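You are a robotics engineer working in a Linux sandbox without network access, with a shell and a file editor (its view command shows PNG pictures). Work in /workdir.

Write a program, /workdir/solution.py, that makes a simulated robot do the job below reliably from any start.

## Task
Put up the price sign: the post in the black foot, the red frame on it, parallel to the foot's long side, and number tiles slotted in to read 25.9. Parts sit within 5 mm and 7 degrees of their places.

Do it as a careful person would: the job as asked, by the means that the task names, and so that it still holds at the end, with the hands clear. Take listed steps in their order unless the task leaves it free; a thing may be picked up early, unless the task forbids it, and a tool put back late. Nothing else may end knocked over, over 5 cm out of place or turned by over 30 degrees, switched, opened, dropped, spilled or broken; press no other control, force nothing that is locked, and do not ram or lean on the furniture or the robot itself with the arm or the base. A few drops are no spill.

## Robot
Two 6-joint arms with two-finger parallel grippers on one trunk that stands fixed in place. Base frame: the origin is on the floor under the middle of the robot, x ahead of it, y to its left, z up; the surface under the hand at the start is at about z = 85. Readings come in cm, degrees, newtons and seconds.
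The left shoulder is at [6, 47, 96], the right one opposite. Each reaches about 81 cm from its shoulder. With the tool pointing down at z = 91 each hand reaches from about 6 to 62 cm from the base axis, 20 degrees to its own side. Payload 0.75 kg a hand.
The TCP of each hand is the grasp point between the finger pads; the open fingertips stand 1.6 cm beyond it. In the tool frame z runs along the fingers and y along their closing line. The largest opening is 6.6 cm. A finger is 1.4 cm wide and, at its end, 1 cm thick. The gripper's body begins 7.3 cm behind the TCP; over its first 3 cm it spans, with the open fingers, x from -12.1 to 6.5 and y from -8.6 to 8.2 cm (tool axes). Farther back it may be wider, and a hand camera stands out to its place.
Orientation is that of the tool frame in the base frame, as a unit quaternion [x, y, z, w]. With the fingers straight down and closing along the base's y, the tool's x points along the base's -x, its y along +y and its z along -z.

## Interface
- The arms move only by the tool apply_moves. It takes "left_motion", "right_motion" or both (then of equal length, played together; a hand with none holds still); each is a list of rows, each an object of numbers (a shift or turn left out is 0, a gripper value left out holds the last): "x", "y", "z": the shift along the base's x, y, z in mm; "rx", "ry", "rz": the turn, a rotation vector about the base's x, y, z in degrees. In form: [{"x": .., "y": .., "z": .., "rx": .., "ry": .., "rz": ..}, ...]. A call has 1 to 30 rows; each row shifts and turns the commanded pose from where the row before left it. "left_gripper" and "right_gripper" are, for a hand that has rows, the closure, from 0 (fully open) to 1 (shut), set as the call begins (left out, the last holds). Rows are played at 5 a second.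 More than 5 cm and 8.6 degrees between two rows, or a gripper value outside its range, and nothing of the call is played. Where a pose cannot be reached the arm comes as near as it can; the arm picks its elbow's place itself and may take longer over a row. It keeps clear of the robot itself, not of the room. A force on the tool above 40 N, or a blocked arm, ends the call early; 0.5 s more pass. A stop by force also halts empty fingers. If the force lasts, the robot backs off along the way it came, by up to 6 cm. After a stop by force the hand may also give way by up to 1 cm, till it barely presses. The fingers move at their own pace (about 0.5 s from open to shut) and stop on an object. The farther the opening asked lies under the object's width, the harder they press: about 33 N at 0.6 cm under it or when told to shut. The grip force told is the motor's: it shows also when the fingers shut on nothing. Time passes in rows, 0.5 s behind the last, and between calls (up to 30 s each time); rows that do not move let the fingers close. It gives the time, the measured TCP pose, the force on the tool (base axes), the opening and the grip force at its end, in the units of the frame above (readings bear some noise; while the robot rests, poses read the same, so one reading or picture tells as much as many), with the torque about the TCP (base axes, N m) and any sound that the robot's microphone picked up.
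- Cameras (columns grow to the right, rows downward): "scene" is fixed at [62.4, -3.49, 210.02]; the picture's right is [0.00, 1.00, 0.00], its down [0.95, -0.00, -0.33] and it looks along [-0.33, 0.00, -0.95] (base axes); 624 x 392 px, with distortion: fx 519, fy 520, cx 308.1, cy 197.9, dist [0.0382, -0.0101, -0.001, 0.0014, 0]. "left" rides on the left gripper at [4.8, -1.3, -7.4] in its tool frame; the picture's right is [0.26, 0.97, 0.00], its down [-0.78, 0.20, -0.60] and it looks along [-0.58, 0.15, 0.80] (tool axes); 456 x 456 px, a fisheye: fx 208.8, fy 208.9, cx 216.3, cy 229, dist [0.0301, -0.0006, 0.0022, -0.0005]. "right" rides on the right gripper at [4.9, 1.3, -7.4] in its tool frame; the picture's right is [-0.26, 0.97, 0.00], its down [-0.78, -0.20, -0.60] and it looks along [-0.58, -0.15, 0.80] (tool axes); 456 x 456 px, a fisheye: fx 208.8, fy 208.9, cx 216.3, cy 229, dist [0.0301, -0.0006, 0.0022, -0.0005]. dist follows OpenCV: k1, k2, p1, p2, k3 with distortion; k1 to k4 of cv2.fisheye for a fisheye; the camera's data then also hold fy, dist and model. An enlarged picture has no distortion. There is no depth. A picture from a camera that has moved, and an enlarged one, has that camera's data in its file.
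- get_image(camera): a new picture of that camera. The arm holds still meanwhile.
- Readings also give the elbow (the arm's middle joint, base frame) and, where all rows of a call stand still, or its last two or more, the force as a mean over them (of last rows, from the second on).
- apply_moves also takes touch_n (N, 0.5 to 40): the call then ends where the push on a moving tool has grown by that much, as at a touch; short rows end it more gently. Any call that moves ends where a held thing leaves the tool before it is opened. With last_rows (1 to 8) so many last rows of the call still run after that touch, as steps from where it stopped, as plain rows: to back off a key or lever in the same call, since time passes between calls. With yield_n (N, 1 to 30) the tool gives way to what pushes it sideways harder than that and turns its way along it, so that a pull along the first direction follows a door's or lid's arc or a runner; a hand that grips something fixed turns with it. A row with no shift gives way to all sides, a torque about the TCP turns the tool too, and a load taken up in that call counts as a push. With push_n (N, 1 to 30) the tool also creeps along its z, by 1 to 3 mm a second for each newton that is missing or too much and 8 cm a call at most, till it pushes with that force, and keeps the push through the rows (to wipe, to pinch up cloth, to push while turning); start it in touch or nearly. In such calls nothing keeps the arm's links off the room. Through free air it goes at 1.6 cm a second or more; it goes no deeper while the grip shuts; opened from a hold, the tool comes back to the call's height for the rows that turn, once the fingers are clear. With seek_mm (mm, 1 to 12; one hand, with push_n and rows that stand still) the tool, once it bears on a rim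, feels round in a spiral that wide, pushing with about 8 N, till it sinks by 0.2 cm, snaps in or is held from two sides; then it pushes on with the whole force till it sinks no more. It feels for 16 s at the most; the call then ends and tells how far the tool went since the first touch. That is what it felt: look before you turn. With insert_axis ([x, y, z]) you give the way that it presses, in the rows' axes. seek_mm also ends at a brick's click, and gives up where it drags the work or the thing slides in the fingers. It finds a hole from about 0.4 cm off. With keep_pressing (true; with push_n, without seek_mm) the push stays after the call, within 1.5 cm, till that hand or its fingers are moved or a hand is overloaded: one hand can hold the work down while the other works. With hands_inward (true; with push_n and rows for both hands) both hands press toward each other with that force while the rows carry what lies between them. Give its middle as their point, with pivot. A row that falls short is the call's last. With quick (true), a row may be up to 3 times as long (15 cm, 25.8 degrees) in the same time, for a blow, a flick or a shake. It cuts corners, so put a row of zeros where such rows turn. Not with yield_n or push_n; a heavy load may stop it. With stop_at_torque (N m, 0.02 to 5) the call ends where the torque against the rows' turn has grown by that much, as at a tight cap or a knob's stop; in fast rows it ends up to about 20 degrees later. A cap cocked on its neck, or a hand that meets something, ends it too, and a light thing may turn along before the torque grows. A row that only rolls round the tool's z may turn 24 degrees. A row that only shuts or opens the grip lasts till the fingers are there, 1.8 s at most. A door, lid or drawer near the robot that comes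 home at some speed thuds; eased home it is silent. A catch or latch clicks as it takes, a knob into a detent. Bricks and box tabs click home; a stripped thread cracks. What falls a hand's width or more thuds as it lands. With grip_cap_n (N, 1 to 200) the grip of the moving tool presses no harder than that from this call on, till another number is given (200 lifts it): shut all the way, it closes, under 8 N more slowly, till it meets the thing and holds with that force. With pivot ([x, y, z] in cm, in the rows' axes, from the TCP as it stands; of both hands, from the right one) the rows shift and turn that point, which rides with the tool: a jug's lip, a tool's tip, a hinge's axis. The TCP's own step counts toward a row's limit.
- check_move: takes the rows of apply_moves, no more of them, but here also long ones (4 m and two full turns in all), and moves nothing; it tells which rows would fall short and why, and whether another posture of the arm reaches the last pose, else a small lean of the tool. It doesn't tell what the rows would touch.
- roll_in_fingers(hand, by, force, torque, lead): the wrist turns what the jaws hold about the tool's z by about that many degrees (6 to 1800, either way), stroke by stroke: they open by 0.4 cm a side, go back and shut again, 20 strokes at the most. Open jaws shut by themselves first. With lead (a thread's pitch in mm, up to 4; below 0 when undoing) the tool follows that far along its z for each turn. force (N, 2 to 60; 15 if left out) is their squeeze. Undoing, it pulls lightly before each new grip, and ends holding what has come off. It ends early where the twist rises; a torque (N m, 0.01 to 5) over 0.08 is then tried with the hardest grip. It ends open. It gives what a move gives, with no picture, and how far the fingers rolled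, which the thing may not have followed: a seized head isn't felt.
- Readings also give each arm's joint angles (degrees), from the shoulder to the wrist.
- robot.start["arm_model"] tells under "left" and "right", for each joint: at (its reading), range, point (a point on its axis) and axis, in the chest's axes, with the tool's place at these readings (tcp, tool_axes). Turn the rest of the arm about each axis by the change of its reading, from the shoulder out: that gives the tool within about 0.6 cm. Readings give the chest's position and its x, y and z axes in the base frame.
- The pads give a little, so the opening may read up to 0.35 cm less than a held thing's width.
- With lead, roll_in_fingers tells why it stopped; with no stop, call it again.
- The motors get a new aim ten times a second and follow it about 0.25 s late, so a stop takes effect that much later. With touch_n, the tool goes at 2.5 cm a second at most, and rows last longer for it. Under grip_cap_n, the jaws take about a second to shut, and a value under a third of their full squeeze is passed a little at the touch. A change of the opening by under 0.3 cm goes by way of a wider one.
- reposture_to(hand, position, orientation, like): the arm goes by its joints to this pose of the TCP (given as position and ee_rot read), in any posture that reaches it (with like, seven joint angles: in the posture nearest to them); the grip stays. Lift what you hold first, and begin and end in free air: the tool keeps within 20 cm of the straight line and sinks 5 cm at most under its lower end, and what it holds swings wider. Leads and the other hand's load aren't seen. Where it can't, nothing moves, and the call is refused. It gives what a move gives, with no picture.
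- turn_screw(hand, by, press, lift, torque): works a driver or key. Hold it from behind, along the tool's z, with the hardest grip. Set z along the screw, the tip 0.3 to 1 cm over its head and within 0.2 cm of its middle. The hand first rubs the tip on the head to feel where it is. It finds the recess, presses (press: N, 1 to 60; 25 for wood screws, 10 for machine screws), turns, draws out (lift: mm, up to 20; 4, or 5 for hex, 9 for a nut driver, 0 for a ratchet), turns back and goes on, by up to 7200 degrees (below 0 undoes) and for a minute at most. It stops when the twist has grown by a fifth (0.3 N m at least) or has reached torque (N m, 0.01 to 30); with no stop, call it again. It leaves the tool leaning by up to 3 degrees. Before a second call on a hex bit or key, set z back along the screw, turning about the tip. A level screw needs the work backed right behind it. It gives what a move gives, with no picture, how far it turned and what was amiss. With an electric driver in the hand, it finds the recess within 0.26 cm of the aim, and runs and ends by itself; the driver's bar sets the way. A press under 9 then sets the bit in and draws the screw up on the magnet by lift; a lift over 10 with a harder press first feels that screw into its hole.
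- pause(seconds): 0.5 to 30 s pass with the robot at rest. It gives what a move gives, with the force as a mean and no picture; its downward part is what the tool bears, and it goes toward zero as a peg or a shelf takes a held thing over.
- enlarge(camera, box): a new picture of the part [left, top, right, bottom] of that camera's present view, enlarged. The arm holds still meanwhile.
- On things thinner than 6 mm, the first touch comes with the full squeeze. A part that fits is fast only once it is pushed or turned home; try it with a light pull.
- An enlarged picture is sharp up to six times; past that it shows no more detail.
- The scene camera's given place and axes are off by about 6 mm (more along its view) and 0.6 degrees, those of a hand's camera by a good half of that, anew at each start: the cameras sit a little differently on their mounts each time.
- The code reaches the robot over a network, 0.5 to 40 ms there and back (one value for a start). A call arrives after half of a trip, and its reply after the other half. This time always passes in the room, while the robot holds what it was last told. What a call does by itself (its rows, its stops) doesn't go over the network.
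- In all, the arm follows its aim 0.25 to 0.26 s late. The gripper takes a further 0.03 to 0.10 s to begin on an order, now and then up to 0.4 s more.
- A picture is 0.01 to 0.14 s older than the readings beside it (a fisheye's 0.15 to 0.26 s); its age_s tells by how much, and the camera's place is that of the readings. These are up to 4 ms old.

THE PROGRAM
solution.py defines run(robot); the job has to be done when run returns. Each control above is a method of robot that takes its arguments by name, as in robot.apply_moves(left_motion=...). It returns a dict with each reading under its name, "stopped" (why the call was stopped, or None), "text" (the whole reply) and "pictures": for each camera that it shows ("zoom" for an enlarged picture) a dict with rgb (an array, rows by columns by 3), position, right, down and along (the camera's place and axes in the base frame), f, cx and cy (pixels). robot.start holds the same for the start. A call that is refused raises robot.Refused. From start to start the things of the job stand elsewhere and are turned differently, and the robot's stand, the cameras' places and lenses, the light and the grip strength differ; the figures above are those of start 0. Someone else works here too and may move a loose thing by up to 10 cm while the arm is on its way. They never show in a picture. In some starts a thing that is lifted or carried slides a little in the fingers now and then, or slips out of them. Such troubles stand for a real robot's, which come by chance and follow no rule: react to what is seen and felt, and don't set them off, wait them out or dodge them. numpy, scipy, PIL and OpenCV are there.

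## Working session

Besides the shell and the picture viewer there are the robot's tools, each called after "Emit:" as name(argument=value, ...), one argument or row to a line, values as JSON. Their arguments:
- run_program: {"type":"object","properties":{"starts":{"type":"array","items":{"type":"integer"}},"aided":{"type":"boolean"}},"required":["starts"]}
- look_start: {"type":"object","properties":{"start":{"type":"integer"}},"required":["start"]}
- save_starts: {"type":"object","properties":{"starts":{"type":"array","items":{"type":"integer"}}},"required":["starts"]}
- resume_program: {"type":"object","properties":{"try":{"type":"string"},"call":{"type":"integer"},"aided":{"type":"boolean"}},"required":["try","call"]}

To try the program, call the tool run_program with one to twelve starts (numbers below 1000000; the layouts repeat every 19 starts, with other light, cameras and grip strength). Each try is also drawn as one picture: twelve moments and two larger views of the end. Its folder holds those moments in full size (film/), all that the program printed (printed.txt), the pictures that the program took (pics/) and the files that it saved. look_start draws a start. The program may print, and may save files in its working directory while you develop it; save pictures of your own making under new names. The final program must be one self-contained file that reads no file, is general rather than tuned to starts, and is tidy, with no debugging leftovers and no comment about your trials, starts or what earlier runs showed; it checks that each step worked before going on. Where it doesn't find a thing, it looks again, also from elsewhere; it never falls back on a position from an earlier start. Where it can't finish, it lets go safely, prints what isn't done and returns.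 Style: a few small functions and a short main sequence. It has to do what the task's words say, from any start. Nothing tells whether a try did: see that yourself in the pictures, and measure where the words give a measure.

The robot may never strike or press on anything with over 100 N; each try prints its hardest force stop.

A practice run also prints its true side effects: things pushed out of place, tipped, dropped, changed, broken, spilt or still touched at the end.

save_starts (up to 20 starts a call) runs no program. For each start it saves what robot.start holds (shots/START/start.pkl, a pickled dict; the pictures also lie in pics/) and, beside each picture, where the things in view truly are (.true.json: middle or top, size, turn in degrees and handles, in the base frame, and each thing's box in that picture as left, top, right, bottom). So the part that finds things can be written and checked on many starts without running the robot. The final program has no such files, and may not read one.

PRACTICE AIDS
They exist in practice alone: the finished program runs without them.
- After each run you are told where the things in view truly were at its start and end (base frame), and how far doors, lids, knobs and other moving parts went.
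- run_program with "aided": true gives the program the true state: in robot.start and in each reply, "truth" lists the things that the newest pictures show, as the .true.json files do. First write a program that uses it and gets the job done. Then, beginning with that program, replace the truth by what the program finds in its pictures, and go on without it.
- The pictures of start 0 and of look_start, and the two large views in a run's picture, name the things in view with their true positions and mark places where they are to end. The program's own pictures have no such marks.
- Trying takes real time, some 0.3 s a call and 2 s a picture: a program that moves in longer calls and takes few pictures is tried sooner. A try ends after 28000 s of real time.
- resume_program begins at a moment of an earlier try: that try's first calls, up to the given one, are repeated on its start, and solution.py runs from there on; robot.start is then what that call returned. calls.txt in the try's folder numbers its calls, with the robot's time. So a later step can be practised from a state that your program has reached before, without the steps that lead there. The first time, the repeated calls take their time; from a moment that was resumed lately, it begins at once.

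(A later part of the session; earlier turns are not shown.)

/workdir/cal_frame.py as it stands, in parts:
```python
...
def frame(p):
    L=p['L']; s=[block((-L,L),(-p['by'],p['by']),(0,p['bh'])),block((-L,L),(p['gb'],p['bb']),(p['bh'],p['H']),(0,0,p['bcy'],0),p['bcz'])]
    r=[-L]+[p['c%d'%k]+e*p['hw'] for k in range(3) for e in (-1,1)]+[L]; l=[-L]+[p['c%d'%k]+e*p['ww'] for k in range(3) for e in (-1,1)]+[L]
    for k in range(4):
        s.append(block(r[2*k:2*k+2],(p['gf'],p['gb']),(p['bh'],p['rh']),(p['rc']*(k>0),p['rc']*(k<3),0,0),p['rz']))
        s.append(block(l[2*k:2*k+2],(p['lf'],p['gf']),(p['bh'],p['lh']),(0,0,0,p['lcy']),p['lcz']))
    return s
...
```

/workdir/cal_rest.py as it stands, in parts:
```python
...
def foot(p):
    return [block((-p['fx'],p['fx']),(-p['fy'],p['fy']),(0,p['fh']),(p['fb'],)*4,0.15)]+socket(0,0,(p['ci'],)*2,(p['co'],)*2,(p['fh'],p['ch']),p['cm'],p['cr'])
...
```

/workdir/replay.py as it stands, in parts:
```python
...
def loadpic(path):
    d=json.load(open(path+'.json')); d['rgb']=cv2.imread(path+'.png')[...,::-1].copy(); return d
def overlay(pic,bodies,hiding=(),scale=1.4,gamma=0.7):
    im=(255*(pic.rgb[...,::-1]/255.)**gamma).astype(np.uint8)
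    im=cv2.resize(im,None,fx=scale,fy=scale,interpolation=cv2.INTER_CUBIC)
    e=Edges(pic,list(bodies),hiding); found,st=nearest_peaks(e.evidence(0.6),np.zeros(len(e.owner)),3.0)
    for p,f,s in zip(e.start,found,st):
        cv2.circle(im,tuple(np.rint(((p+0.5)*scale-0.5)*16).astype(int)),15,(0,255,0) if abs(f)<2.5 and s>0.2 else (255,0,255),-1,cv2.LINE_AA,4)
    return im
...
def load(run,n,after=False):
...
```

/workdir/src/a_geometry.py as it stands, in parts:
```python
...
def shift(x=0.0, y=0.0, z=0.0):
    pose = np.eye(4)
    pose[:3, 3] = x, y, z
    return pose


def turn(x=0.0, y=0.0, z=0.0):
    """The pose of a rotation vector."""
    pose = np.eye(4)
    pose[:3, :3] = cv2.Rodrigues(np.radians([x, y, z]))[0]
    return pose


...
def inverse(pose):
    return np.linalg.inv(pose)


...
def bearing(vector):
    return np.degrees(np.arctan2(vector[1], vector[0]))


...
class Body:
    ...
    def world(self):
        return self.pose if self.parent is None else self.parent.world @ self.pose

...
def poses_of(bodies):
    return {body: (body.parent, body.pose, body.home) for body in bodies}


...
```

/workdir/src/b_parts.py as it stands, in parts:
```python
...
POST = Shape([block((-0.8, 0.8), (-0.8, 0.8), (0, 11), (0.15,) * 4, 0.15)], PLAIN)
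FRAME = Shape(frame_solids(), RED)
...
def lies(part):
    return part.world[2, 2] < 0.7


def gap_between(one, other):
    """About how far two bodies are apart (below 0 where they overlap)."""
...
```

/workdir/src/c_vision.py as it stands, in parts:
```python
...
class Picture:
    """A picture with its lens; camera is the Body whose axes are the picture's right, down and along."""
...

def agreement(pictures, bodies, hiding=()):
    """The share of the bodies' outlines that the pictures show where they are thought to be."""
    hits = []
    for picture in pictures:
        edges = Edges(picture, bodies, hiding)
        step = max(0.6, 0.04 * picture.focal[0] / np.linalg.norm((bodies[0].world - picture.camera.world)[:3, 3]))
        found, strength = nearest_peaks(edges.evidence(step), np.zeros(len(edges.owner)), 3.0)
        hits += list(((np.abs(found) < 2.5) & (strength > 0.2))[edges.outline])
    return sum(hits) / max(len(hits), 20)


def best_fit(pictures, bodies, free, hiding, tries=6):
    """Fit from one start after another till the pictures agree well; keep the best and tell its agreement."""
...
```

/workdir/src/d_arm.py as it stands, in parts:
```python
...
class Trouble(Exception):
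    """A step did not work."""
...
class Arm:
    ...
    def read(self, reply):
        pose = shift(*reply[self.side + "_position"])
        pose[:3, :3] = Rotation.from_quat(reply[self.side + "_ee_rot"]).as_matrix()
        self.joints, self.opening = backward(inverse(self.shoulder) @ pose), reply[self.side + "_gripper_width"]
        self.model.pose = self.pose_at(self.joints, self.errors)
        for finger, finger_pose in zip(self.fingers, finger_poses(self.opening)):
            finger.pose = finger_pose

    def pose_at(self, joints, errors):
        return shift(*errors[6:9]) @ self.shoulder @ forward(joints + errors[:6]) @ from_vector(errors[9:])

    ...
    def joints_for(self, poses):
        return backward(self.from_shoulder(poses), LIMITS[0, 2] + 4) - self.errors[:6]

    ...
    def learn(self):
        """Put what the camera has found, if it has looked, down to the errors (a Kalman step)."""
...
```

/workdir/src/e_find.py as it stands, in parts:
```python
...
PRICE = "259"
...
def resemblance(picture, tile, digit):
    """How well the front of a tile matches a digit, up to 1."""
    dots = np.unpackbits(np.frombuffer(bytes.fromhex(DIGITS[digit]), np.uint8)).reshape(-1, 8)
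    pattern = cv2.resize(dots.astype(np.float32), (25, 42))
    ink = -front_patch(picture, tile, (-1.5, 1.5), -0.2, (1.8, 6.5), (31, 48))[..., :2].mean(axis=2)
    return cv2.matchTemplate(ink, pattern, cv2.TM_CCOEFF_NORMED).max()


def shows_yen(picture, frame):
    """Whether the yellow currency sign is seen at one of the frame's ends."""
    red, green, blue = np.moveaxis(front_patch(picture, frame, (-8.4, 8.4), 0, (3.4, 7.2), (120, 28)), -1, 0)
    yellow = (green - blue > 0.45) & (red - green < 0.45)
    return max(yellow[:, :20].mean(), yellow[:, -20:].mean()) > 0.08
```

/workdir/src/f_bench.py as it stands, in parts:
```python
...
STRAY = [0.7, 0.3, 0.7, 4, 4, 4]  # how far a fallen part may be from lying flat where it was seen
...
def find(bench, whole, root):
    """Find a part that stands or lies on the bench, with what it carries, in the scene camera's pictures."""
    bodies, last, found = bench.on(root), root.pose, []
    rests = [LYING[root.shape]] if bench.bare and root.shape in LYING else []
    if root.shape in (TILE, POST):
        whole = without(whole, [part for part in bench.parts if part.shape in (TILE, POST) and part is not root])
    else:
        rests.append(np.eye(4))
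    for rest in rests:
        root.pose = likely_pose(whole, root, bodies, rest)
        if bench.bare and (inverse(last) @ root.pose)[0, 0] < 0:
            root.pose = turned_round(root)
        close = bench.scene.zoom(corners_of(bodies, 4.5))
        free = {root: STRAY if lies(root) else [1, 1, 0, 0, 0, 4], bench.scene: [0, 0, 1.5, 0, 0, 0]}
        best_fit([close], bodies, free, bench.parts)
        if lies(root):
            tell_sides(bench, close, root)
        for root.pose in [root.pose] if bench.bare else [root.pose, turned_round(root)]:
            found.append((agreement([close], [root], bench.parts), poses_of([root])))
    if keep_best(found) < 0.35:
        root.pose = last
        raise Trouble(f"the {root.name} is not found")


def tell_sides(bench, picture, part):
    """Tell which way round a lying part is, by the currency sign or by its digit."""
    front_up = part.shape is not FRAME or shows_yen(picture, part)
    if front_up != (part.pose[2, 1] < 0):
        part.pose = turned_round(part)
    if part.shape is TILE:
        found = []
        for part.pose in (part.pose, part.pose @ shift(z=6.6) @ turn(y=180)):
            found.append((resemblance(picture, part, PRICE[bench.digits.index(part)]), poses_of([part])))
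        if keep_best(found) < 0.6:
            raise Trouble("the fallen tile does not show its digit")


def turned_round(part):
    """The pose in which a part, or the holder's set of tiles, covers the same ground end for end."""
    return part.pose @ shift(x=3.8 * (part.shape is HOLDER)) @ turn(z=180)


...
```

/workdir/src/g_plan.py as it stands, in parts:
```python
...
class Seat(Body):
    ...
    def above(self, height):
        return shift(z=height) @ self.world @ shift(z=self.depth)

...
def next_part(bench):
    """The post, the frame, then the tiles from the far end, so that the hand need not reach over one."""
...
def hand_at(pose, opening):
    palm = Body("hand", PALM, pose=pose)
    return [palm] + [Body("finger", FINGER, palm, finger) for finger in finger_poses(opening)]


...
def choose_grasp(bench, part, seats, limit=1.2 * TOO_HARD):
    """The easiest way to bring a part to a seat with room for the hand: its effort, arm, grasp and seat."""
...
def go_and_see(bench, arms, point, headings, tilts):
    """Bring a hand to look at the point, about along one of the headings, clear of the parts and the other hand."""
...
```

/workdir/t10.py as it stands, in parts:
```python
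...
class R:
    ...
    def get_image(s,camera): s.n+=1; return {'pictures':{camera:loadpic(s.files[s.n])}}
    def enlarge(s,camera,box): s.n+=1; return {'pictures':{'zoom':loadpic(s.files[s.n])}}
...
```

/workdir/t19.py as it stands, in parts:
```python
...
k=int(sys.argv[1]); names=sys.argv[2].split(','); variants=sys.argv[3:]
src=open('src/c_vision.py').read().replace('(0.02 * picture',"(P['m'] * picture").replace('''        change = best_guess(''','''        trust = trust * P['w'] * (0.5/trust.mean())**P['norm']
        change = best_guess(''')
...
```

```bash
cd /workdir && sed -n '/DROP/,$p' runs/032_start0/log.txt | cut -c1-230 | head -80
```

```text
[90 188s] DROP frame
[93 192s] TROUBLE dropped on purpose
[100 201s] s017 find foot [33.90  2.90 87.08] x [-0.00  1.00  0.00] z [0.00 0.00 1.00] 95 [33.4, 2.4, 86.9] 90.0 0
[101 201s] s018 find holder [ 35.12 -21.20  86.36] x [ 0.31 -0.95  0.00] z [0.00 0.00 1.00] 98 [34.6, -21.5, 86.2] -72.0 0
[103 215s]   see left aside 1 tilt 40 dist 16 strain 0.51
[105 216s] TROUBLE the foot is not where it was
[105 216s] s019 look left foot [0.00 0.00 0.00 0.00 0.00 0.00] 6
[105 216s]   seated frame False share 0.38 height 0.00 true-est [ 24.39  -2.70 -12.50] yaw 4 tilts 90 0
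[109 223s] s020 find frame [37.59 25.36 86.27] x [1.00 0.06 0.02] z [ 0.06 -1.00  0.03] 68 [36.0, 26.8, 86.2] 4.0 90
[109 223s] PLAN 0 [] 0s
[109 223s] GRASP frame left x -3.3 heading -93 tilt 90 lies strain 0.00
[114 234s] s021 look left frame [ 0.07 -0.03 -0.17 -0.09  0.04 -0.02] 91/100
[118 241s] s022 look left frame [ 0.04 -0.02 -0.10 -0.02 -0.02  0.00] 83/100
[123 253s] TROUBLE the fingers missed the frame
[130 261s] s023 find foot [33.91  2.89 87.08] x [-0.00  1.00  0.00] z [0.00 0.00 1.00] 94 [33.4, 2.4, 86.9] 90.0 0
[132 261s] s024 find frame [37.31 29.20 86.31] x [ 1.00  0.06 -0.01] z [-0.06  1.00 -0.00] 100 [35.9, 26.7, 86.2] 4.0 90
[133 261s] s025 find holder [ 35.13 -21.20  86.36] x [ 0.31 -0.95  0.00] z [0.00 0.00 1.00] 98 [34.6, -21.5, 86.2] -72.0 0
[133 261s] PLAN 180 [] 0s
[133 261s] GRASP frame left x 3.3 heading 43 tilt 90 lies strain 0.02
[138 277s] s026 look left frame [ 0.02 -0.01  0.02 -0.03  0.03  0.01] 92/100
[142 283s] s027 look left frame [-0.00 -0.00 -0.01  0.01  0.01 -0.00] 100/100
[148 296s]   held 2.97 [ 0.20  0.00 -0.09  0.00  0.34  0.00]
[153 315s]   see right aside 11 tilt 39 dist 26 strain 0.00
[158 316s] s028 load frame off [-0.61  0.29  3.35 -8.15  1.06 -0.48] grip [ 0.14 -0.00  0.04  3.46  0.07 -2.22] 82/41/51/57 98/77/98/59 true-est [-0.14 -0.14 -0.06] yaw 1 tilts 9 0
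[164 326s] s029 load frame off [ 0.19 -0.01  1.20 -0.32 -0.44 -0.02] grip [ 0.12 -0.01 -0.03  4.10  0.46 -2.45] 86/63/75/84 96/78/91/67 true-est [-0.11 -0.04  0.05] yaw 0 tilts 1 0
[174 355s]   press (0.02 0.01 2.91|3) (-0.04 0.05 1.67|4) (-0.08 0.02 0.38|2) (-0.14 0.04 -0.03|2) (-0.14 0.02 -0.18|5) (-0.12 0.03 -0.20|8)
[180 363s] s030 look right foot [ 0.08  0.01  0.01 -0.10  0.06 -0.04] 90/86
[180 363s]   seated frame True share 0.99 height 0.00 true-est [ 0.01  0.08 -0.10] yaw -0 tilts 0 0
[180 363s] GRASP tile right x 0.6 heading 180 tilt 50  strain 0.01
[188 384s] s031 look right holder [-0.20 -0.20 -0.04  0.40  0.25  0.09] 79/90
[192 391s] s032 look right holder [-0.18 -0.22 -0.01  0.41  0.27  0.20] 84/90
[194 398s]   held 0.29 [ 0.10  0.00  0.04  0.00 -0.13  0.00]
[199 417s]   see left aside 41 tilt 60 dist 16 strain 0.30
[204 418s] s033 load tile off [ 0.16  0.21  3.29 -1.91 -0.49  1.78] grip [ 0.12 -0.01  0.20 -1.17 -0.49 -0.51] 84/81/98/89 77/94/100/100 true-est [ 0.04  0.18 -0.02] yaw -1 tilts 2 0
[210 427s] s034 load tile off [ 0.18  0.07  0.85 -0.33 -0.63  0.04] grip [ 0.06 -0.00  0.08 -1.00  0.04 -0.24] 88/82/100/79 95/91/100/100 true-est [-0.01  0.05  0.01] yaw -0 tilts 1 0
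[219 448s]   press (-0.09 0.00 5.37|4) (-0.01 -0.12 4.11|2) (0.02 -0.18 3.09|3) (0.01 -0.23 2.12|2) (0.15 -0.28 1.01|3) (0.12 -0.28 0.12|4) (-0.12 -0.24 0.10|7)
[224 453s] s035 look left foot [ 0.15  0.15 -0.02 -0.40  0.10 -0.10] 72/100
[224 453s]   seated tile True share 1.00 height 0.00 true-est [-0.01  0.02 -0.02] yaw 1 tilts 2 0
[224 453s] GRASP tile right x 0.6 heading 180 tilt 40  strain 0.00
[230 465s] s036 look right holder [-0.23 -0.10  0.10  0.05  0.54 -0.01] 76/90
[234 472s] s037 look right holder [-0.15 -0.14  0.07  0.08  0.72  0.09] 85/95
[236 480s]   held 0.28 [ 0.00  0.00 -0.05  0.00 -0.42  0.00]
[240 496s] TEXT stopped in row 22 (left hand): the arm was blocked (hand on the other arm); the commanded pose is now the measured one ['stops so far: 1', 'stopped in row 22 (left hand): the arm was blocked (hand on the other arm)
[240 496s] TROUBLE the left arm stopped: stopped in row 22 (left hand): the arm was blocked (hand on the other arm); the commanded pose is now the measured one
[241 496s] TEXT None ['stops so far: 1']
[242 498s] TEXT None ['stops so far: 1']
[248 512s] s038 find foot [33.97  2.94 87.08] x [-0.01  1.00  0.00] z [0.00 0.00 1.00] 92 [33.4, 2.4, 86.9] 90.0 0
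[249 512s] s039 find holder [ 35.08 -21.19  86.36] x [ 0.31 -0.95  0.00] z [0.00 0.00 1.00] 96 [34.6, -21.5, 86.2] -72.0 0
[253 535s]   see left aside 40 tilt 49 dist 22 strain 0.39
[258 536s] s040 load tile off [ 1.83  1.64  3.84  0.28 -1.77  0.62] grip [-0.14 -0.00  0.01 -0.32  0.00  0.24] 76/90/66/90 71/97/91/100 true-est [-0.09 -0.02 -0.17] yaw -1 tilts 4 2
[266 550s] s041 load tile off [-0.08 -0.18  1.24 -0.19  0.54  0.88] grip [-0.11 -0.00 -0.08 -1.01 -0.75  0.03] 69/88/85/84 90/65/85/85 true-est [-0.01 -0.02 -0.22] yaw -1 tilts 2 2
[275 572s]   press (0.05 0.02 5.23|3) (-0.05 -0.05 3.93|3) (-0.01 -0.04 2.65|2) (0.01 -0.03 1.69|3) (0.06 -0.17 0.42|2) (-0.01 -0.18 0.20|4) (-0.10 -0.17 0.17|4)
[280 577s] s042 look left foot [ 0.14  0.13 -0.10 -0.27  0.24 -0.06] 74/100
[280 577s]   seated tile True share 1.00 height 0.00 true-est [ 0.01  0.00 -0.06] yaw 1 tilts 0 0
[280 577s] GRASP tile right x 0.6 heading 180 tilt 35  strain 0.00
[286 591s] s043 look right holder [-0.16 -0.21  0.02 -0.25  0.15  0.35] 82/78
[292 603s] s044 look right holder [-0.16 -0.12 -0.07  0.12  0.05  0.13] 84/80
[294 611s]   held 0.28 [-0.03  0.00  0.05  0.00  0.12  0.00]
[299 630s]   see left aside 10 tilt 59 dist 16 strain 0.99
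[304 631s] s045 load tile off [ 1.58  1.56  3.99 -0.34 -1.58  0.54] grip [-0.13  0.01 -0.07 -0.22  0.40  0.50] 83/88/95/95 96/100/100/100 true-est [-0.13  0.02 -0.08] yaw 0 tilts 2 0
[312 645s] s046 load tile off [-0.04 -0.08  1.29  0.04  0.18  0.62] grip [-0.11  0.00 -0.08 -0.69  0.22  0.34] 83/91/95/89 78/88/100/99 true-est [-0.03  0.02 -0.07] yaw 0 tilts 1 0
[323 672s]   press (0.03 0.03 4.97|4) (0.08 -0.06 3.75|3) (0.08 -0.03 2.57|2) (0.19 -0.13 1.31|2) (0.17 -0.19 0.43|3) (0.10 -0.23 0.01|3) (-0.04 -0.13 -0.05|8)
[328 677s] s047 look left foot [ 0.06  0.12 -0.25 -0.38 -0.01 -0.09] 79/85
[328 677s]   seated tile True share 0.99 height 0.00 true-est [-0.05 -0.06 -0.02] yaw 1 tilts 0 0
[330 691s] END cpu 128
```

```bash
cd /workdir && sed -n '/DROP/,$p' runs/032_start4/log.txt | cut -c1-230 | head -40; sed -n '/DROP/,$p' runs/032_start10/log.txt | cut -c1-230 | head -30; grep -n "" runs/032_start10/log.txt | sed -n 12,60p | cut -c1-230
```

```text
[116 249s] DROP frame
[119 254s] TROUBLE dropped on purpose
[127 267s] s023 find foot [32.20 -2.92 87.08] x [ 1.00 -0.08  0.00] z [0.00 0.00 1.00] 83 [33.1, -2.2, 86.9] -5.0 0
[128 267s] s024 find holder [ 34.41 -25.13  86.36] x [ 0.45 -0.89  0.00] z [0.00 0.00 1.00] 94 [35.1, -24.3, 86.2] -63.0 0
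[130 279s]   see left aside 0 tilt 50 dist 16 strain 0.00
[132 280s] TROUBLE the foot is not where it was
[132 280s] s025 look left foot [0.00 0.00 0.00 0.00 0.00 0.00] 3
[132 280s]   seated frame False share 0.30 height 0.00 true-est [  5.32  15.36 -12.50] yaw 26 tilts 90 0
[136 288s] s026 find frame [36.94 13.77 86.46] x [-0.93 -0.38  0.01] z [-0.38  0.92  0.07] 59 [39.6, 12.7, 86.2] 21.0 90
[136 288s] PLAN 0 [] 0s
[136 288s] GRASP frame left x -3.3 heading -137 tilt 90 lies strain 0.01
[141 301s] s027 look left frame [-0.08 -0.02 -0.24  0.09 -0.02 -0.06] 94/100
[145 308s] s028 look left frame [-0.08 -0.01 -0.10  0.05  0.04 -0.04] 89/76
[152 323s] TROUBLE the fingers missed the frame
[159 332s] s029 find foot [32.20 -2.87 87.08] x [ 1.00 -0.08  0.00] z [0.00 0.00 1.00] 82 [33.1, -2.2, 86.9] -5.0 0
[161 332s] s030 find frame [37.55 12.84 85.27] x [-0.94 -0.35 -0.01] z [-0.34  0.93 -0.15] 40 [40.1, 11.6, 86.2] 20.0 90
[162 332s] s031 find holder [ 34.41 -25.14  86.36] x [ 0.45 -0.89  0.00] z [0.00 0.00 1.00] 93 [35.1, -24.3, 86.2] -63.0 0
[162 332s] PLAN 0 [] 0s
[162 332s] GRASP frame left x -3.3 heading -83 tilt 90 lies strain 0.00
[167 352s] s032 look left frame [-0.00  0.00 -0.02 -0.07 -0.03 -0.00] 78/100
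[171 359s] s033 look left frame [ 0.02  0.01 -0.07 -0.07 -0.03 -0.01] 83/100
[178 375s] TROUBLE the fingers missed the frame
[186 387s] s034 find foot [32.20 -2.87 87.08] x [ 1.00 -0.08  0.00] z [0.00 0.00 1.00] 83 [33.1, -2.2, 86.9] -5.0 0
[188 387s] s035 find frame [40.33 10.41 87.10] x [0.84 0.54 0.02] z [ 0.53 -0.83  0.19] 67 [39.6, 12.0, 86.2] 33.0 90
[189 387s] s036 find holder [ 34.40 -25.12  86.36] x [ 0.45 -0.89  0.00] z [0.00 0.00 1.00] 94 [35.1, -24.3, 86.2] -63.0 0
[189 387s] PLAN 0 [] 0s
[189 387s] GRASP frame left x -3.3 heading -117 tilt 90 lies strain 0.00
[194 408s] s037 look left frame [-0.01  0.01 -0.04 -0.04 -0.02  0.01] 95/100
[198 414s] s038 look left frame [-0.02  0.00 -0.01 -0.01  0.01  0.00] 100/100
[204 426s]   held 3.0 [0.12 0.00 0.13 0.00 0.18 0.00]
[210 454s]   see right aside 29 tilt 60 dist 17 strain 0.00
[215 455s] s039 load frame off [ 0.10 -0.02  3.69  7.73 -0.88 -0.49] grip [-0.06 -0.00  0.31  2.59  0.14 -1.10] 95/35/85/58 49/72/81/74 true-est [ 0.01 -0.06 -0.21] yaw -0 tilts 12 0
[221 468s] s040 load frame off [-0.10  0.21  1.01 -2.23  0.63  2.36] grip [-0.10 -0.01 -0.30  1.48  2.32 -0.63] 81/75/89/83 80/50/67/46 true-est [ 0.25 -0.24  0.05] yaw -2 tilts 4 0
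[229 493s]   press (0.04 0.00 2.75|4) (0.06 -0.02 1.78|3) (0.04 -0.03 1.10|6) (-0.05 -0.13 0.14|8) (-0.11 -0.09 -0.16|8) (-0.13 -0.11 -0.21|10)
[235 501s] s041 look right foot [-0.14 -0.21  0.13 -0.37  0.31  0.01] 88/96
[235 501s]   seated frame True share 0.98 height 0.00 true-est [ 0.12 -0.11 -0.10] yaw 1 tilts 0 0
[235 501s] GRASP tile right x -0.6 heading 0 tilt 40  strain 0.00
[243 526s] s042 look right holder [ 0.36  0.04 -0.15  0.06 -0.75  0.20] 92/92
[247 533s] s043 look right holder [ 0.11  0.09 -0.09 -0.02  0.02  0.26] 81/87
[249 541s]   held 0.28 [-0.05  0.00 -0.06  0.00  0.16  0.00]
[165 354s] DROP frame
[168 358s] TROUBLE dropped on purpose
[175 367s] s036 find foot [35.26 -1.04 87.08] x [-0.28  0.96  0.00] z [0.00 0.00 1.00] 91 [35.1, -0.2, 86.9] 106.0 0
[176 367s] s037 find holder [ 34.11 -23.73  86.36] x [ 0.09 -1.00  0.00] z [0.00 0.00 1.00] 93 [34.0, -23.1, 86.2] -85.0 0
[178 382s]   see right aside 11 tilt 50 dist 16 strain 0.31
[180 383s] TROUBLE the foot is not where it was
[180 383s] s038 look right foot [0.00 0.00 0.00 0.00 0.00 0.00] 36
[180 383s]   seated frame False share 0.40 height 0.00 true-est [ 27.86  -9.12 -12.50] yaw -11 tilts 90 0
[184 390s] s039 find frame [37.34 26.25 85.92] x [1.00 0.09 0.01] z [ 0.09 -1.00 -0.03] 74 [36.1, 29.1, 86.2] 5.0 90
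[184 390s] PLAN 0 [] 1s
[184 390s] GRASP frame left x -3.3 heading -127 tilt 90 lies strain 0.59
[190 407s] s040 look left frame [-0.02  0.02 -0.19  0.04 -0.02 -0.01] 83/100
[194 414s] s041 look left frame [-0.07  0.00 -0.08  0.03  0.01 -0.02] 82/100
[201 429s] TROUBLE the fingers missed the frame
[209 443s] s042 find foot [35.26 -1.04 87.08] x [-0.28  0.96  0.00] z [0.00 0.00 1.00] 91 [35.1, -0.2, 86.9] 106.0 0
[211 443s] s043 find frame [36.72 31.67 86.35] x [0.99 0.14 0.02] z [-0.14  0.99 -0.01] 51 [36.0, 30.6, 86.2] 8.0 90
[212 443s] s044 find holder [ 34.11 -23.77  86.36] x [ 0.09 -1.00  0.00] z [0.00 0.00 1.00] 95 [34.0, -23.1, 86.2] -85.0 0
[212 443s] PLAN 180 [] 1s
[212 443s] GRASP frame left x -3.3 heading 53 tilt 90 lies strain 0.18
[217 460s] s045 look left frame [ 0.03 -0.00  0.08 -0.02  0.06  0.01] 97/100
[221 467s] s046 look left frame [ 0.01 -0.00  0.04 -0.01  0.02  0.00] 98/100
[228 481s]   held 3.01 [-0.26  0.00 -0.77  0.00  0.24  0.00]
[233 500s]   see right aside 1 tilt 60 dist 21 strain 0.03
[238 501s] s047 load frame off [-0.39  0.08  3.54 -4.74  1.73  0.23] grip [-0.33  0.03 -0.78  2.51  0.27 -1.22] 98/30/80/0 74/76/100/69 true-est [-0.07  0.03 -0.17] yaw -0 tilts 5 0
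[244 510s] s048 load frame off [ 0.10  0.20  1.45  0.46 -0.21 -0.18] grip [-0.33  0.02 -0.78  2.42  0.21 -1.09] 92/45/93/0 96/75/99/72 true-est [-0.06  0.00 -0.20] yaw -1 tilts 1 0
[251 529s]   press (-0.03 0.00 2.73|2) (-0.02 0.03 1.62|2) (-0.05 0.06 0.30|3) (-0.05 0.07 0.06|3) (-0.03 0.09 0.07|5)
[257 536s] s049 look right foot [ 0.26 -0.04 -0.62  1.82 -1.04 -0.52] 95/95
[257 536s]   seated frame True share 1.00 height 0.00 true-est [-0.18  0.00 -0.10] yaw -1 tilts 0 0
[257 536s] GRASP tile right x 0.6 heading 180 tilt 50  strain 0.26
[264 552s] s050 look right holder [ 0.22  0.23  0.11  0.78  0.05 -0.06] 84/91
12:[30 61s]   see right aside 1 tilt 35 dist 17 strain 0.08
13:[33 62s] s009 look right holder [ 1.25 -0.20 -0.20 -1.75  0.08 -0.51] 87/95
14:[34 69s] PLAN 180 [('foot', [-3.0, -2.0], -26)] 3s
15:[34 69s] GRASP foot right x 0.0 heading -90 tilt 30  strain 0.00
16:[39 80s] s010 look right foot [ 0.05 -0.16  0.04  0.10 -0.13 -0.34] 96/5
17:[43 86s] s011 look right foot [ 0.67  0.02 -0.11  1.35 -1.36 -0.31] 65/99
18:[43 86s] TROUBLE the foot has moved
19:[50 99s] s012 find foot [37.84  0.93 87.08] x [-0.82  0.57  0.00] z [0.00 0.00 1.00] 96 [37.7, 1.8, 86.9] 145.0 0
20:[52 99s] s013 find frame [38.52 20.40 90.58] x [1.00 0.06 0.00] z [0.00 0.00 1.00] 99 [37.5, 21.2, 88.8] 4.0 0
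21:[53 99s] s014 find holder [ 34.20 -24.10  86.36] x [ 0.09 -1.00  0.00] z [0.00 0.00 1.00] 89 [34.0, -23.1, 86.2] -85.0 0
22:[53 99s] PLAN 180 [('foot', [-3.0, -2.0], -26)] 4s
23:[53 99s] GRASP foot left x 0.0 heading 180 tilt 30  strain 0.00
24:[58 121s] s015 look left foot [ 0.03  0.07  0.03 -0.52 -0.04 -0.02] 95/100
25:[62 128s] s016 look left foot [-0.14  0.06  0.14 -0.69  0.19 -0.24] 46/100
26:[64 135s]   held 2.8 [-0.12  0.00  0.00  0.00  0.10  0.00]
27:[72 155s] s017 find foot [34.97 -0.64 87.08] x [-0.48  0.88  0.00] z [0.00 0.00 1.00] 96 [34.9, 0.2, 86.9] 119.0 0
28:[74 155s] s018 find frame [38.52 20.40 90.58] x [1.00 0.06 0.00] z [0.00 0.00 1.00] 98 [37.5, 21.2, 88.8] 4.0 0
29:[75 155s] s019 find holder [ 34.21 -24.12  86.36] x [ 0.09 -1.00  0.00] z [0.00 0.00 1.00] 91 [34.0, -23.1, 86.2] -85.0 0
30:[75 155s] PLAN 180 [('foot', [0.0, 0.0], -13)] 0s
31:[75 155s] GRASP foot right x 0.0 heading -90 tilt 30  strain 0.00
32:[80 172s] s020 look right foot [ 0.48 -0.14 -0.01 -0.64 -0.62  0.17] 94/100
33:[84 178s] s021 look right foot [ 0.72 -0.01 -0.24 -0.16 -0.72  0.23] 80/47
34:[86 187s]   held 2.79 [-0.04  0.00 -0.02  0.00  0.05  0.00]
35:[94 206s] s022 find foot [35.23 -1.00 87.08] x [-0.28  0.96  0.00] z [0.00 0.00 1.00] 95 [35.1, -0.2, 86.9] 106.0 0
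36:[96 206s] s023 find frame [38.52 20.40 90.58] x [1.00 0.06 0.00] z [0.00 0.00 1.00] 99 [37.5, 21.2, 88.8] 4.0 0
37:[97 206s] s024 find holder [ 34.20 -24.09  86.36] x [ 0.09 -1.00  0.00] z [0.00 0.00 1.00] 90 [34.0, -23.1, 86.2] -85.0 0
38:[97 206s] PLAN 180 [] 0s
39:[97 206s] GRASP post right x 0.0 heading 90 tilt 30  strain 0.00
40:[102 222s] s025 look right holder [ 0.28 -0.17  0.24 -0.54 -0.20 -0.12] 91/92
41:[106 229s] s026 look right holder [ 0.31 -0.21  0.24 -0.64 -0.08 -0.09] 93/97
42:[108 237s]   held 1.52 [ 0.01  0.00 -0.02  0.00  0.28  0.00]
43:[112 253s]   see left aside 1 tilt 60 dist 22 strain 0.50
44:[117 254s] s027 load post off [ 0.27 -0.02  3.54  0.63  0.53  1.13] grip [-0.03 -0.01  0.08 -0.35  0.10 -0.23] 72/100/86/100 88/83/96/95 true-est [-0.07  0.03 -0.14] yaw -0 tilts 1 0
45:[123 261s] s028 load post off [-0.08  0.10  1.37  0.60  0.62  0.06] grip [-0.01  0.00  0.05 -0.45 -0.15 -0.42] 91/100/76/100 96/88/89/93 true-est [-0.05 -0.05 -0.17] yaw -0 tilts 1 0
46:[130 278s]   press (0.05 -0.10 2.98|3) (0.07 -0.04 2.04|4) (0.05 -0.03 0.72|3) (0.01 0.02 0.15|8) (-0.06 0.06 0.11|11)
47:[135 283s] s029 look left foot [ 0.00  0.15  0.15  0.59 -0.30  0.56] 89/95
48:[135 283s]   seated post True share 0.97 height 1.00 true-est [-0.06  0.02 -1.00] yaw -1 tilts 0 0
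49:[135 283s] TROUBLE the post is not seen in its place
50:[143 300s] s030 find foot [35.25 -1.03 87.08] x [-0.28  0.96  0.00] z [0.00 0.00 1.00] 98 [35.1, -0.2, 86.9] 106.0 0
51:[145 300s] s031 find frame [38.52 20.41 90.58] x [1.00 0.06 0.00] z [0.00 0.00 1.00] 98 [37.5, 21.2, 88.8] 4.0 0
52:[146 300s] s032 find holder [ 34.15 -24.09  86.36] x [ 0.09 -1.00  0.00] z [0.00 0.00 1.00] 88 [34.0, -23.1, 86.2] -85.0 0
53:[148 318s]   see right aside 0 tilt 40 dist 16 strain 0.21
54:[151 320s] s033 look right foot [ 0.42 -0.16 -0.10 -0.39 -0.30  0.05] 98/98
55:[151 320s]   seated post True share 0.95 height 0.00 true-est [0.00 0.00 0.00] yaw -0 tilts 0 0
56:[152 327s] PLAN 180 [] 0s
57:[152 327s] GRASP frame left x -1.1 heading 0 tilt 35  strain 0.00
58:[157 334s] s034 look left frame [ 0.12 -0.04 -0.15 -0.56  0.47  0.57] 99/100
59:[161 340s] s035 look left frame [ 0.08 -0.00  0.02 -0.53  0.64  0.44] 93/100
60:[163 346s]   held 1.08 [-0.11  0.00 -0.01  0.00  0.20  0.00]
```

```bash
cd /workdir && python - <<'E'
exec(open('replay.py').read().split("if __name__")[0])
ims=[]
for run,n in (('032_start0',20),('032_start0',24),('032_start4',26),('032_start4',30),('032_start4',35),('032_start10',39)):
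    name,args,robot=load(run,n,after=True)
    bench=args[0]
    r=[r for r in robot.replies if r[1] is not None][-1]
    pic=Picture(loadpic(robot.files[r[1]-1]),bench.scene)
    im=overlay(pic,[bench.frame],bench.parts,1.0)
    ims.append(cv2.resize(im,(500,int(500*im.shape[0]/im.shape[1]))))
h=max(i.shape[0] for i in ims); ims=[np.pad(i,((0,h-i.shape[0]),(0,0),(0,0))) for i in ims]
cv2.imwrite('tmp/a.jpg',np.vstack([np.hstack(ims[:3]),np.hstack(ims[3:])]))
E
```

```text
(no output)
```

View /workdir/tmp/a.jpg

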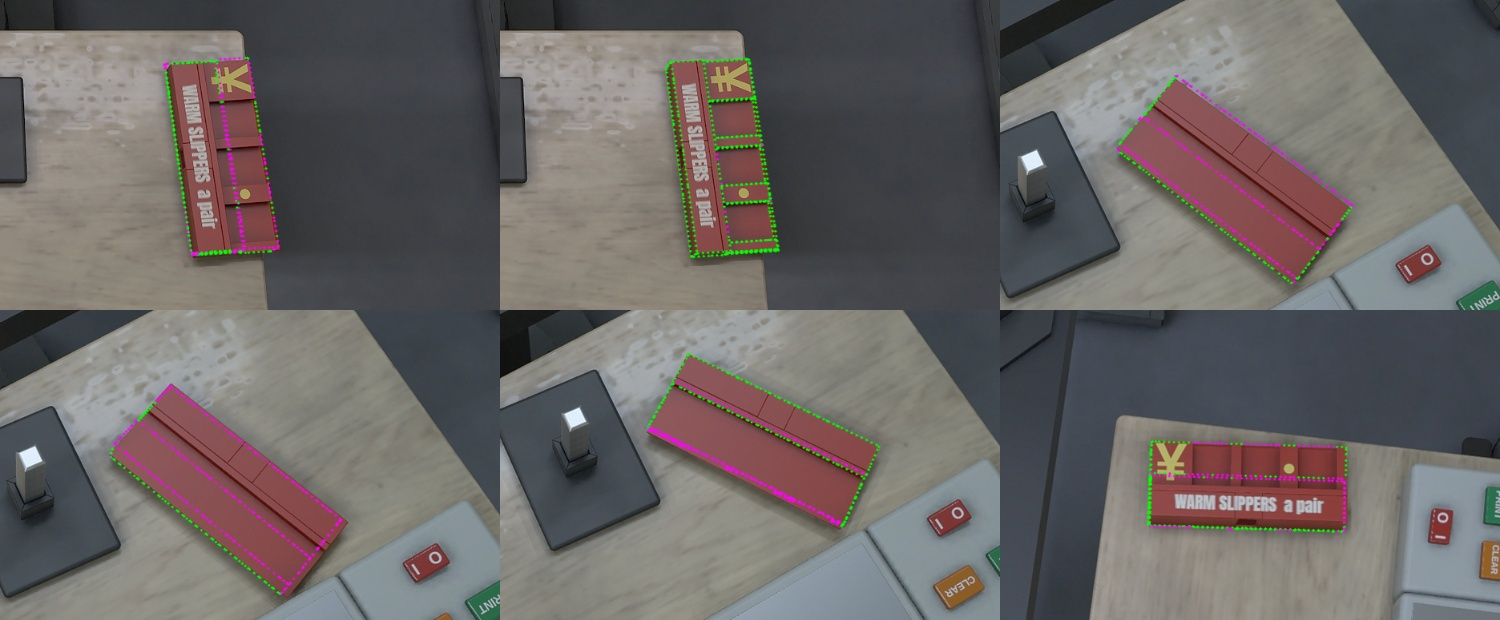

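```bash
cd /workdir && cp -r src old/src6 && python - <<'E'
import re
p='src/c_vision.py'; s=open(p).read()
s=s.replace('''def agreement(pictures, bodies, hiding=()):
    """The share of the bodies' outlines that the pictures show where they are thought to be."""''','''def agreement(pictures, bodies, hiding=(), inner=False):
    """The share of the bodies' outlines (and inner edges) that the pictures show where they are thought to be."""''')
s=s.replace("(strength > 0.2))[edges.outline])","(strength > 0.2))[edges.outline | inner])")
open(p,'w').write(s)
p='src/f_bench.py'; s=open(p).read()
a=s.index('def tell_sides'); b=s.index('def turned_round')
s=s[:a]+'''def tell_sides(bench, picture, part):
    """Tell which way round a lying frame or tile is: by its inner edges and the currency sign, or by its digit."""
    over, found = shift(z=part.shape.corners[:, 2].max()) @ turn(y=180), []
    for part.pose in [pose @ end for pose in (part.pose, turned_round(part)) for end in (np.eye(4), over)]:
        best_fit([picture], [part], {part: STRAY}, bench.parts, tries=3)
        front_up = part.pose[2, 1] < 0
        if part.shape is FRAME:
            score = agreement([picture], [part], bench.parts, inner=True) + (shows_yen(picture, part) == front_up)
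        else:
            score = resemblance(picture, part, PRICE[bench.digits.index(part)]) * front_up
        found.append((score, poses_of([part])))
    if keep_best(found) < 0.6:
        raise Trouble("the fallen tile does not show its digit")


'''+s[b:]
s=s.replace('''        if lies(root):
            tell_sides''','''        if lies(root) and root.shape is not POST:
            tell_sides''')
open(p,'w').write(s)
E
cat > t23.py <<'E'
exec(open('replay.py').read().split("if __name__")[0])
import re
_kb=keep_best
def keep_best(found):
    if len(found)==4: print('   scores',[round(float(f[0]),2) for f in found])
    return _kb(found)
ims=[]
for run,n in (('032_start0',20),('032_start0',24),('032_start4',26),('032_start4',30),('032_start4',35),('032_start10',39),('032_start10',43)):
    name,args,robot=load(run,n)
    bench,whole,root=args
    k=[r for r in robot.replies if r[1] is not None]
    # the whole picture is the last scene picture before the first zoom
    f=[f for f in robot.files[:k[0][1]-1] if f.endswith('scene')][-1]
    whole.rgb=loadpic(f)['rgb']
    os.chdir('tmp')
    try: find(bench,whole,root)
    except Trouble: pass
    os.chdir('..')
    im=overlay(robot.taken[-1],[bench.frame],bench.parts,1.0)
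    ims.append(cv2.resize(im,(400,int(400*im.shape[0]/im.shape[1]))))
ims.append(0*ims[0]); h=max(i.shape[0] for i in ims); ims=[np.pad(i,((0,h-i.shape[0]),(0,0),(0,0))) for i in ims]
cv2.imwrite('tmp/a.jpg',np.vstack([np.hstack(ims[:4]),np.hstack(ims[4:])]))
E
time python t23.py
```

```text
   scores [1.67, 0.83, 0.5, 1.96]
[0 0s] s001 find frame [37.42 29.26 86.47] x [1.00 0.06 0.00] z [-0.06  1.00  0.00] 55 [36.0, 26.8, 86.2] 4.0 90
   scores [1.98, 0.49, 0.82, 1.7]
[0 0s] s002 find frame [37.32 29.20 86.32] x [ 1.00  0.06 -0.01] z [-0.06  1.00 -0.00] 100 [35.9, 26.7, 86.2] 4.0 90
   scores [0.41, 0.4, 1.43, 2.0]
[0 0s] s003 find frame [39.98 10.73 86.38] x [0.93 0.37 0.01] z [ 0.37 -0.93  0.03] 89 [39.6, 12.7, 86.2] 21.0 90
   scores [1.56, 2.0, 0.4, 0.44]
[0 0s] s004 find frame [40.44  9.68 85.99] x [ 0.94  0.35 -0.01] z [ 0.35 -0.94  0.02] 29 [40.1, 11.6, 86.2] 20.0 90
   scores [0.45, 0.38, 2.0, 1.59]
[0 0s] s005 find frame [40.41 10.30 86.74] x [0.84 0.55 0.01] z [ 0.55 -0.84  0.02] 100 [39.6, 12.0, 86.2] 33.0 90
   scores [1.71, 0.86, 0.58, 2.0]
[0 0s] s006 find frame [36.97 29.98 86.88] x [1.00 0.09 0.01] z [-0.09  1.00 -0.01] 86 [36.1, 29.1, 86.2] 5.0 90
   scores [1.99, 0.59, 0.87, 1.67]
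[0 0s] s007 find frame [36.72 31.67 86.35] x [0.99 0.14 0.02] z [-0.14  0.99 -0.01] 51 [36.0, 30.6, 86.2] 8.0 90
real	0m46.623s
user	0m55.182s
sys	0m3.097s
```

```bash
cd /workdir && sed -n 236,243p runs/032_start0/calls.txt | cut -c1-300; ls runs/032_start0 | head -80 | tr '\n' ' '; ls runs/032_start0/film
```

```text
236 479.6 s apply_moves
237 483.7 s apply_moves
238 489.3 s apply_moves
239 490.6 s apply_moves
240 495.5 s apply_moves
241 496.5 s pause
242 497.6 s apply_moves
243 498.6 s pause
calls.txt film film.png log.txt pics printed.txt r034.pkl r075.pkl r109.pkl r133.pkl r180.pkl r224.pkl r280.pkl s001.pkl s002.pkl s003.pkl s004.pkl s005.pkl s006.pkl s007.pkl s008.pkl s009.pkl s010.pkl s011.pkl s012.pkl s013.pkl s014.pkl s015.pkl s016.pkl s017.pkl s018.pkl s019.pkl s020.pkl s021.pkl s022.pkl s023.pkl s024.pkl s025.pkl s026.pkl s027.pkl s028.pkl s029.pkl s030.pkl s031.pkl s032.pkl s033.pkl s034.pkl s035.pkl s036.pkl s037.pkl s038.pkl s039.pkl s040.pkl s041.pkl s042.pkl s043.pkl s044.pkl s045.pkl s046.pkl s047.pkl solution.py 00_0s.png
01_19s.png
02_58s.png
03_85s.png
04_126s.png
05_167s.png
06_223s.png
07_276s.png
08_385s.png
09_489s.png
10_638s.png
11_691s.png
```

```bash
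cd /workdir && python - <<'E'
p='src/f_bench.py'; s=open(p).read()
s=s.replace("found.append((agreement([close], [root], bench.parts), poses_of([root])))","found.append((agreement([close], [root], bench.parts), poses_of(free)))")
open(p,'w').write(s)
E
python - <<'E'
import os; os.chdir('/workdir')
exec(open('replay.py').read().split("if __name__")[0])
name,args,robot=load('032_start0',38)
bench=args[0]
for a in bench.arms: print(a.side,a.joints,a.hand.world[:3,3])
name,args,robot=load('032_start0',37,after=True)
bench=args[0]
for a in bench.arms: print(a.side,a.joints,a.hand.world[:3,3])
print(bench.foot.world, bench.frame.world)
E
grep -n "def \|class " t6.py | head; cat t6.py | head -60
```

```text
left [ -0.55 -17.72  86.66  -0.74 110.98   6.98] [ 25.06  47.17 115.86]
right [ -6.36 -13.84  82.59   1.56 111.66  -7.86] [ 26.75 -48.49 116.38]
left [ -1.34 -17.88  88.90  -0.62 108.78   7.18] [ 25.39  46.95 114.81]
right [  25.50   22.22   94.26   46.01   66.32 -102.56] [ 36.67 -17.28  95.58]
[[-0.00 -1.00  0.00 33.91]
 [ 1.00 -0.00  0.00  2.89]
 [ 0.00  0.00  1.00 85.00]
 [ 0.00  0.00  0.00  1.00]] [[ 0.00  1.00 -0.02 33.95]
 [-1.00  0.00  0.04  2.96]
 [ 0.04  0.02  1.00 94.85]
 [ 0.00  0.00  0.00  1.00]]
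2:class FakeRobot:
3:    def __init__(s,i): s.start=pickle.load(open(f'/workdir/shots/{i}/start.pkl','rb'))
4:def fake_bench(i):
9:def show(b,place):
from devlib import *
class FakeRobot:
    def __init__(s,i): s.start=pickle.load(open(f'/workdir/shots/{i}/start.pkl','rb'))
def fake_bench(i):
    b=Bench(FakeRobot(i)); T=truth(i)
    b.foot.pose,b.frame.pose,b.holder.pose=T['sign foot'],T['price frame'],T['sign post']@shift(9.9,0,-0.6)
    x=corners_of(b.parts)[:,0]; bb=[[0,-45],[0,[28,31,34,19,29,24,39,24,39,39,34,28,24,40,40,35,30,34,33][i%19]]]; dx=10*(i%19 in (8,11,12,14,15,16)); b.bare=np.array([23.5+dx,bb[0][1]]),np.array([50.3+dx,bb[1][1]]); b.digits=[b.tiles[k] for k in (2,3,5)]
    return b
def show(b,place):
    out=[]
    for p,pl in place:
        e,a,g,s=choose_grasp(b,p,[Seat(None,pl,0)]); out.append('MOVE %s %s %d %s %.2f'%(p.name,(pl-p.world)[:2,3].round().astype(int).tolist(),round(wrap(yaw_of(pl)-yaw_of(p.world))),a.side[0],e)); s.take(p)
    while p:=next_part(b):
        e,a,g,s=choose_grasp(b,p,seats_of(b,p)); s.take(p)
        out.append('%s %s %.2f x%.0f h%.0f t%.0f'%(p.name if p not in b.digits else '259'[b.digits.index(p)],a.side[0],e,apply(g,[.3,0,.9])[0],wrap(bearing(g[:3,1])-90),np.degrees(np.arccos(-g[2,2]))))
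    return ' | '.join(out)
if __name__=='__main__':
  for i in map(int,sys.argv[1:]) if sys.argv[1:] else range(19):
    b=fake_bench(i); t=time.time(); f=b.foot.pose
    try: place=plan_sign(b)
    except Trouble as e: print(i,e); continue
    print(i,'%.0fs'%(time.time()-t),b.facing,'y%d'%b.bare[1][1],show(b,place))
```

View /workdir/runs/032_start0/film/09_489s.png

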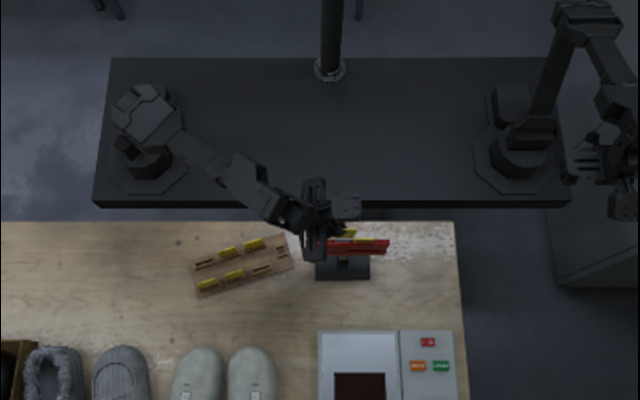

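```bash
cd /workdir && cat > t24.py <<'E'
exec(open('replay.py').read().split("if __name__")[0])
name,args,robot=load('032_start0',37,after=True)
bench=args[0]; left,right=bench.arms
part=next_part(bench); seat=bench.errand[0][0]
_,arm,grasp,seat=choose_grasp(bench,part,[seat])
def put(arm,pose):
    arm.learn(); arm.joints=arm.joints_for(pose); arm.model.pose=arm.pose_at(arm.joints,arm.errors)
put(right,seat.above(3.5)@grasp); right.held=part; part.parent=right.grip; part.pose=inverse(grasp)
print(right.joints, right.hand.world)
def play(path,stride=4):
    for j in path:
        pose=left.pose_at(j,left.errors); h=hand_at(pose,6.6)
        print(j,pose[:3,3],'%.1f'%min(gap_between(a,b) for a in h for b in right.bodies+[part]))
left.play=play; left.set_opening=lambda o:None
heading = bearing(arm.hand.world[:3, :3] @ [-0.3, 0, 1])
go_and_see(bench, [left], seat.above(1)[:3, 3], [heading + 90, heading - 90], [50, 60, 40])
E
python t24.py
```

```text
[ 52.17  30.28  47.69  24.18  72.00 -39.70] [[  0.01  -1.00   0.01  33.70]
 [ -0.79  -0.00   0.61   1.45]
 [ -0.61  -0.02  -0.79 112.70]
 [  0.00   0.00   0.00   1.00]]
[ -1.34 -17.88  88.90  -0.62 108.78   7.18] [ 25.39  46.95 114.81] 22.8
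[ -6.16 -17.33  89.04   1.57 105.94   4.29] [ 26.49  45.98 114.56] 21.6
[-10.98 -16.78  89.18   3.75 103.09   1.40] [ 27.54  44.85 114.36] 20.3
[-15.80 -16.24  89.32   5.93 100.25  -1.48] [ 28.52  43.54 114.22] 19.0
[-20.63 -15.69  89.46   8.11  97.41  -4.37] [ 29.41  42.06 114.13] 17.6
[-25.45 -15.14  89.59  10.30  94.57  -7.26] [ 30.19  40.40 114.09] 16.2
[-30.27 -14.59  89.73  12.48  91.73 -10.14] [ 30.83  38.57 114.10] 14.7
[-35.09 -14.05  89.87  14.66  88.88 -13.03] [ 31.29  36.58 114.16] 13.2
[-39.91 -13.50  90.01  16.85  86.04 -15.92] [ 31.57  34.44 114.28] 11.7
[-44.73 -12.95  90.15  19.03  83.20 -18.80] [ 31.62  32.17 114.44] 10.2
[-49.55 -12.40  90.29  21.21  80.36 -21.69] [ 31.42  29.79 114.65] 8.7
[-54.37 -11.85  90.42  23.39  77.52 -24.58] [ 30.96  27.32 114.90] 7.3
[-59.19 -11.31  90.56  25.58  74.67 -27.46] [ 30.20  24.79 115.19] 5.0
[-64.01 -10.76  90.70  27.76  71.83 -30.35] [ 29.14  22.24 115.52] 3.7
[-68.83 -10.21  90.84  29.94  68.99 -33.24] [ 27.75  19.71 115.87] 2.8
[-73.66  -9.66  90.98  32.13  66.15 -36.12] [ 26.03  17.22 116.26] 2.3
[-78.48  -9.12  91.12  34.31  63.31 -39.01] [ 23.97  14.84 116.66] 3.1
[-83.30  -8.57  91.25  36.49  60.46 -41.90] [ 21.58  12.59 117.08] 4.4
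[-83.30  -8.57  91.25  36.49  60.46 -41.90] [ 21.58  12.59 117.08] 4.4
[0 0s]   see left aside 0 tilt 1 dist 47 strain 0.47
```

```bash
cd /workdir && cat > solution.py <<'E'
def run(robot):
    for k, v in robot.start.items():
        if k.startswith(('left', 'right')): print(k, v)
    print(robot.start['text'][:600])
    robot.enlarge(camera='scene', box=[200, 90, 460, 290])
    robot.get_image(camera='left')
    robot.get_image(camera='right')
E
```

```text
(no output)
```

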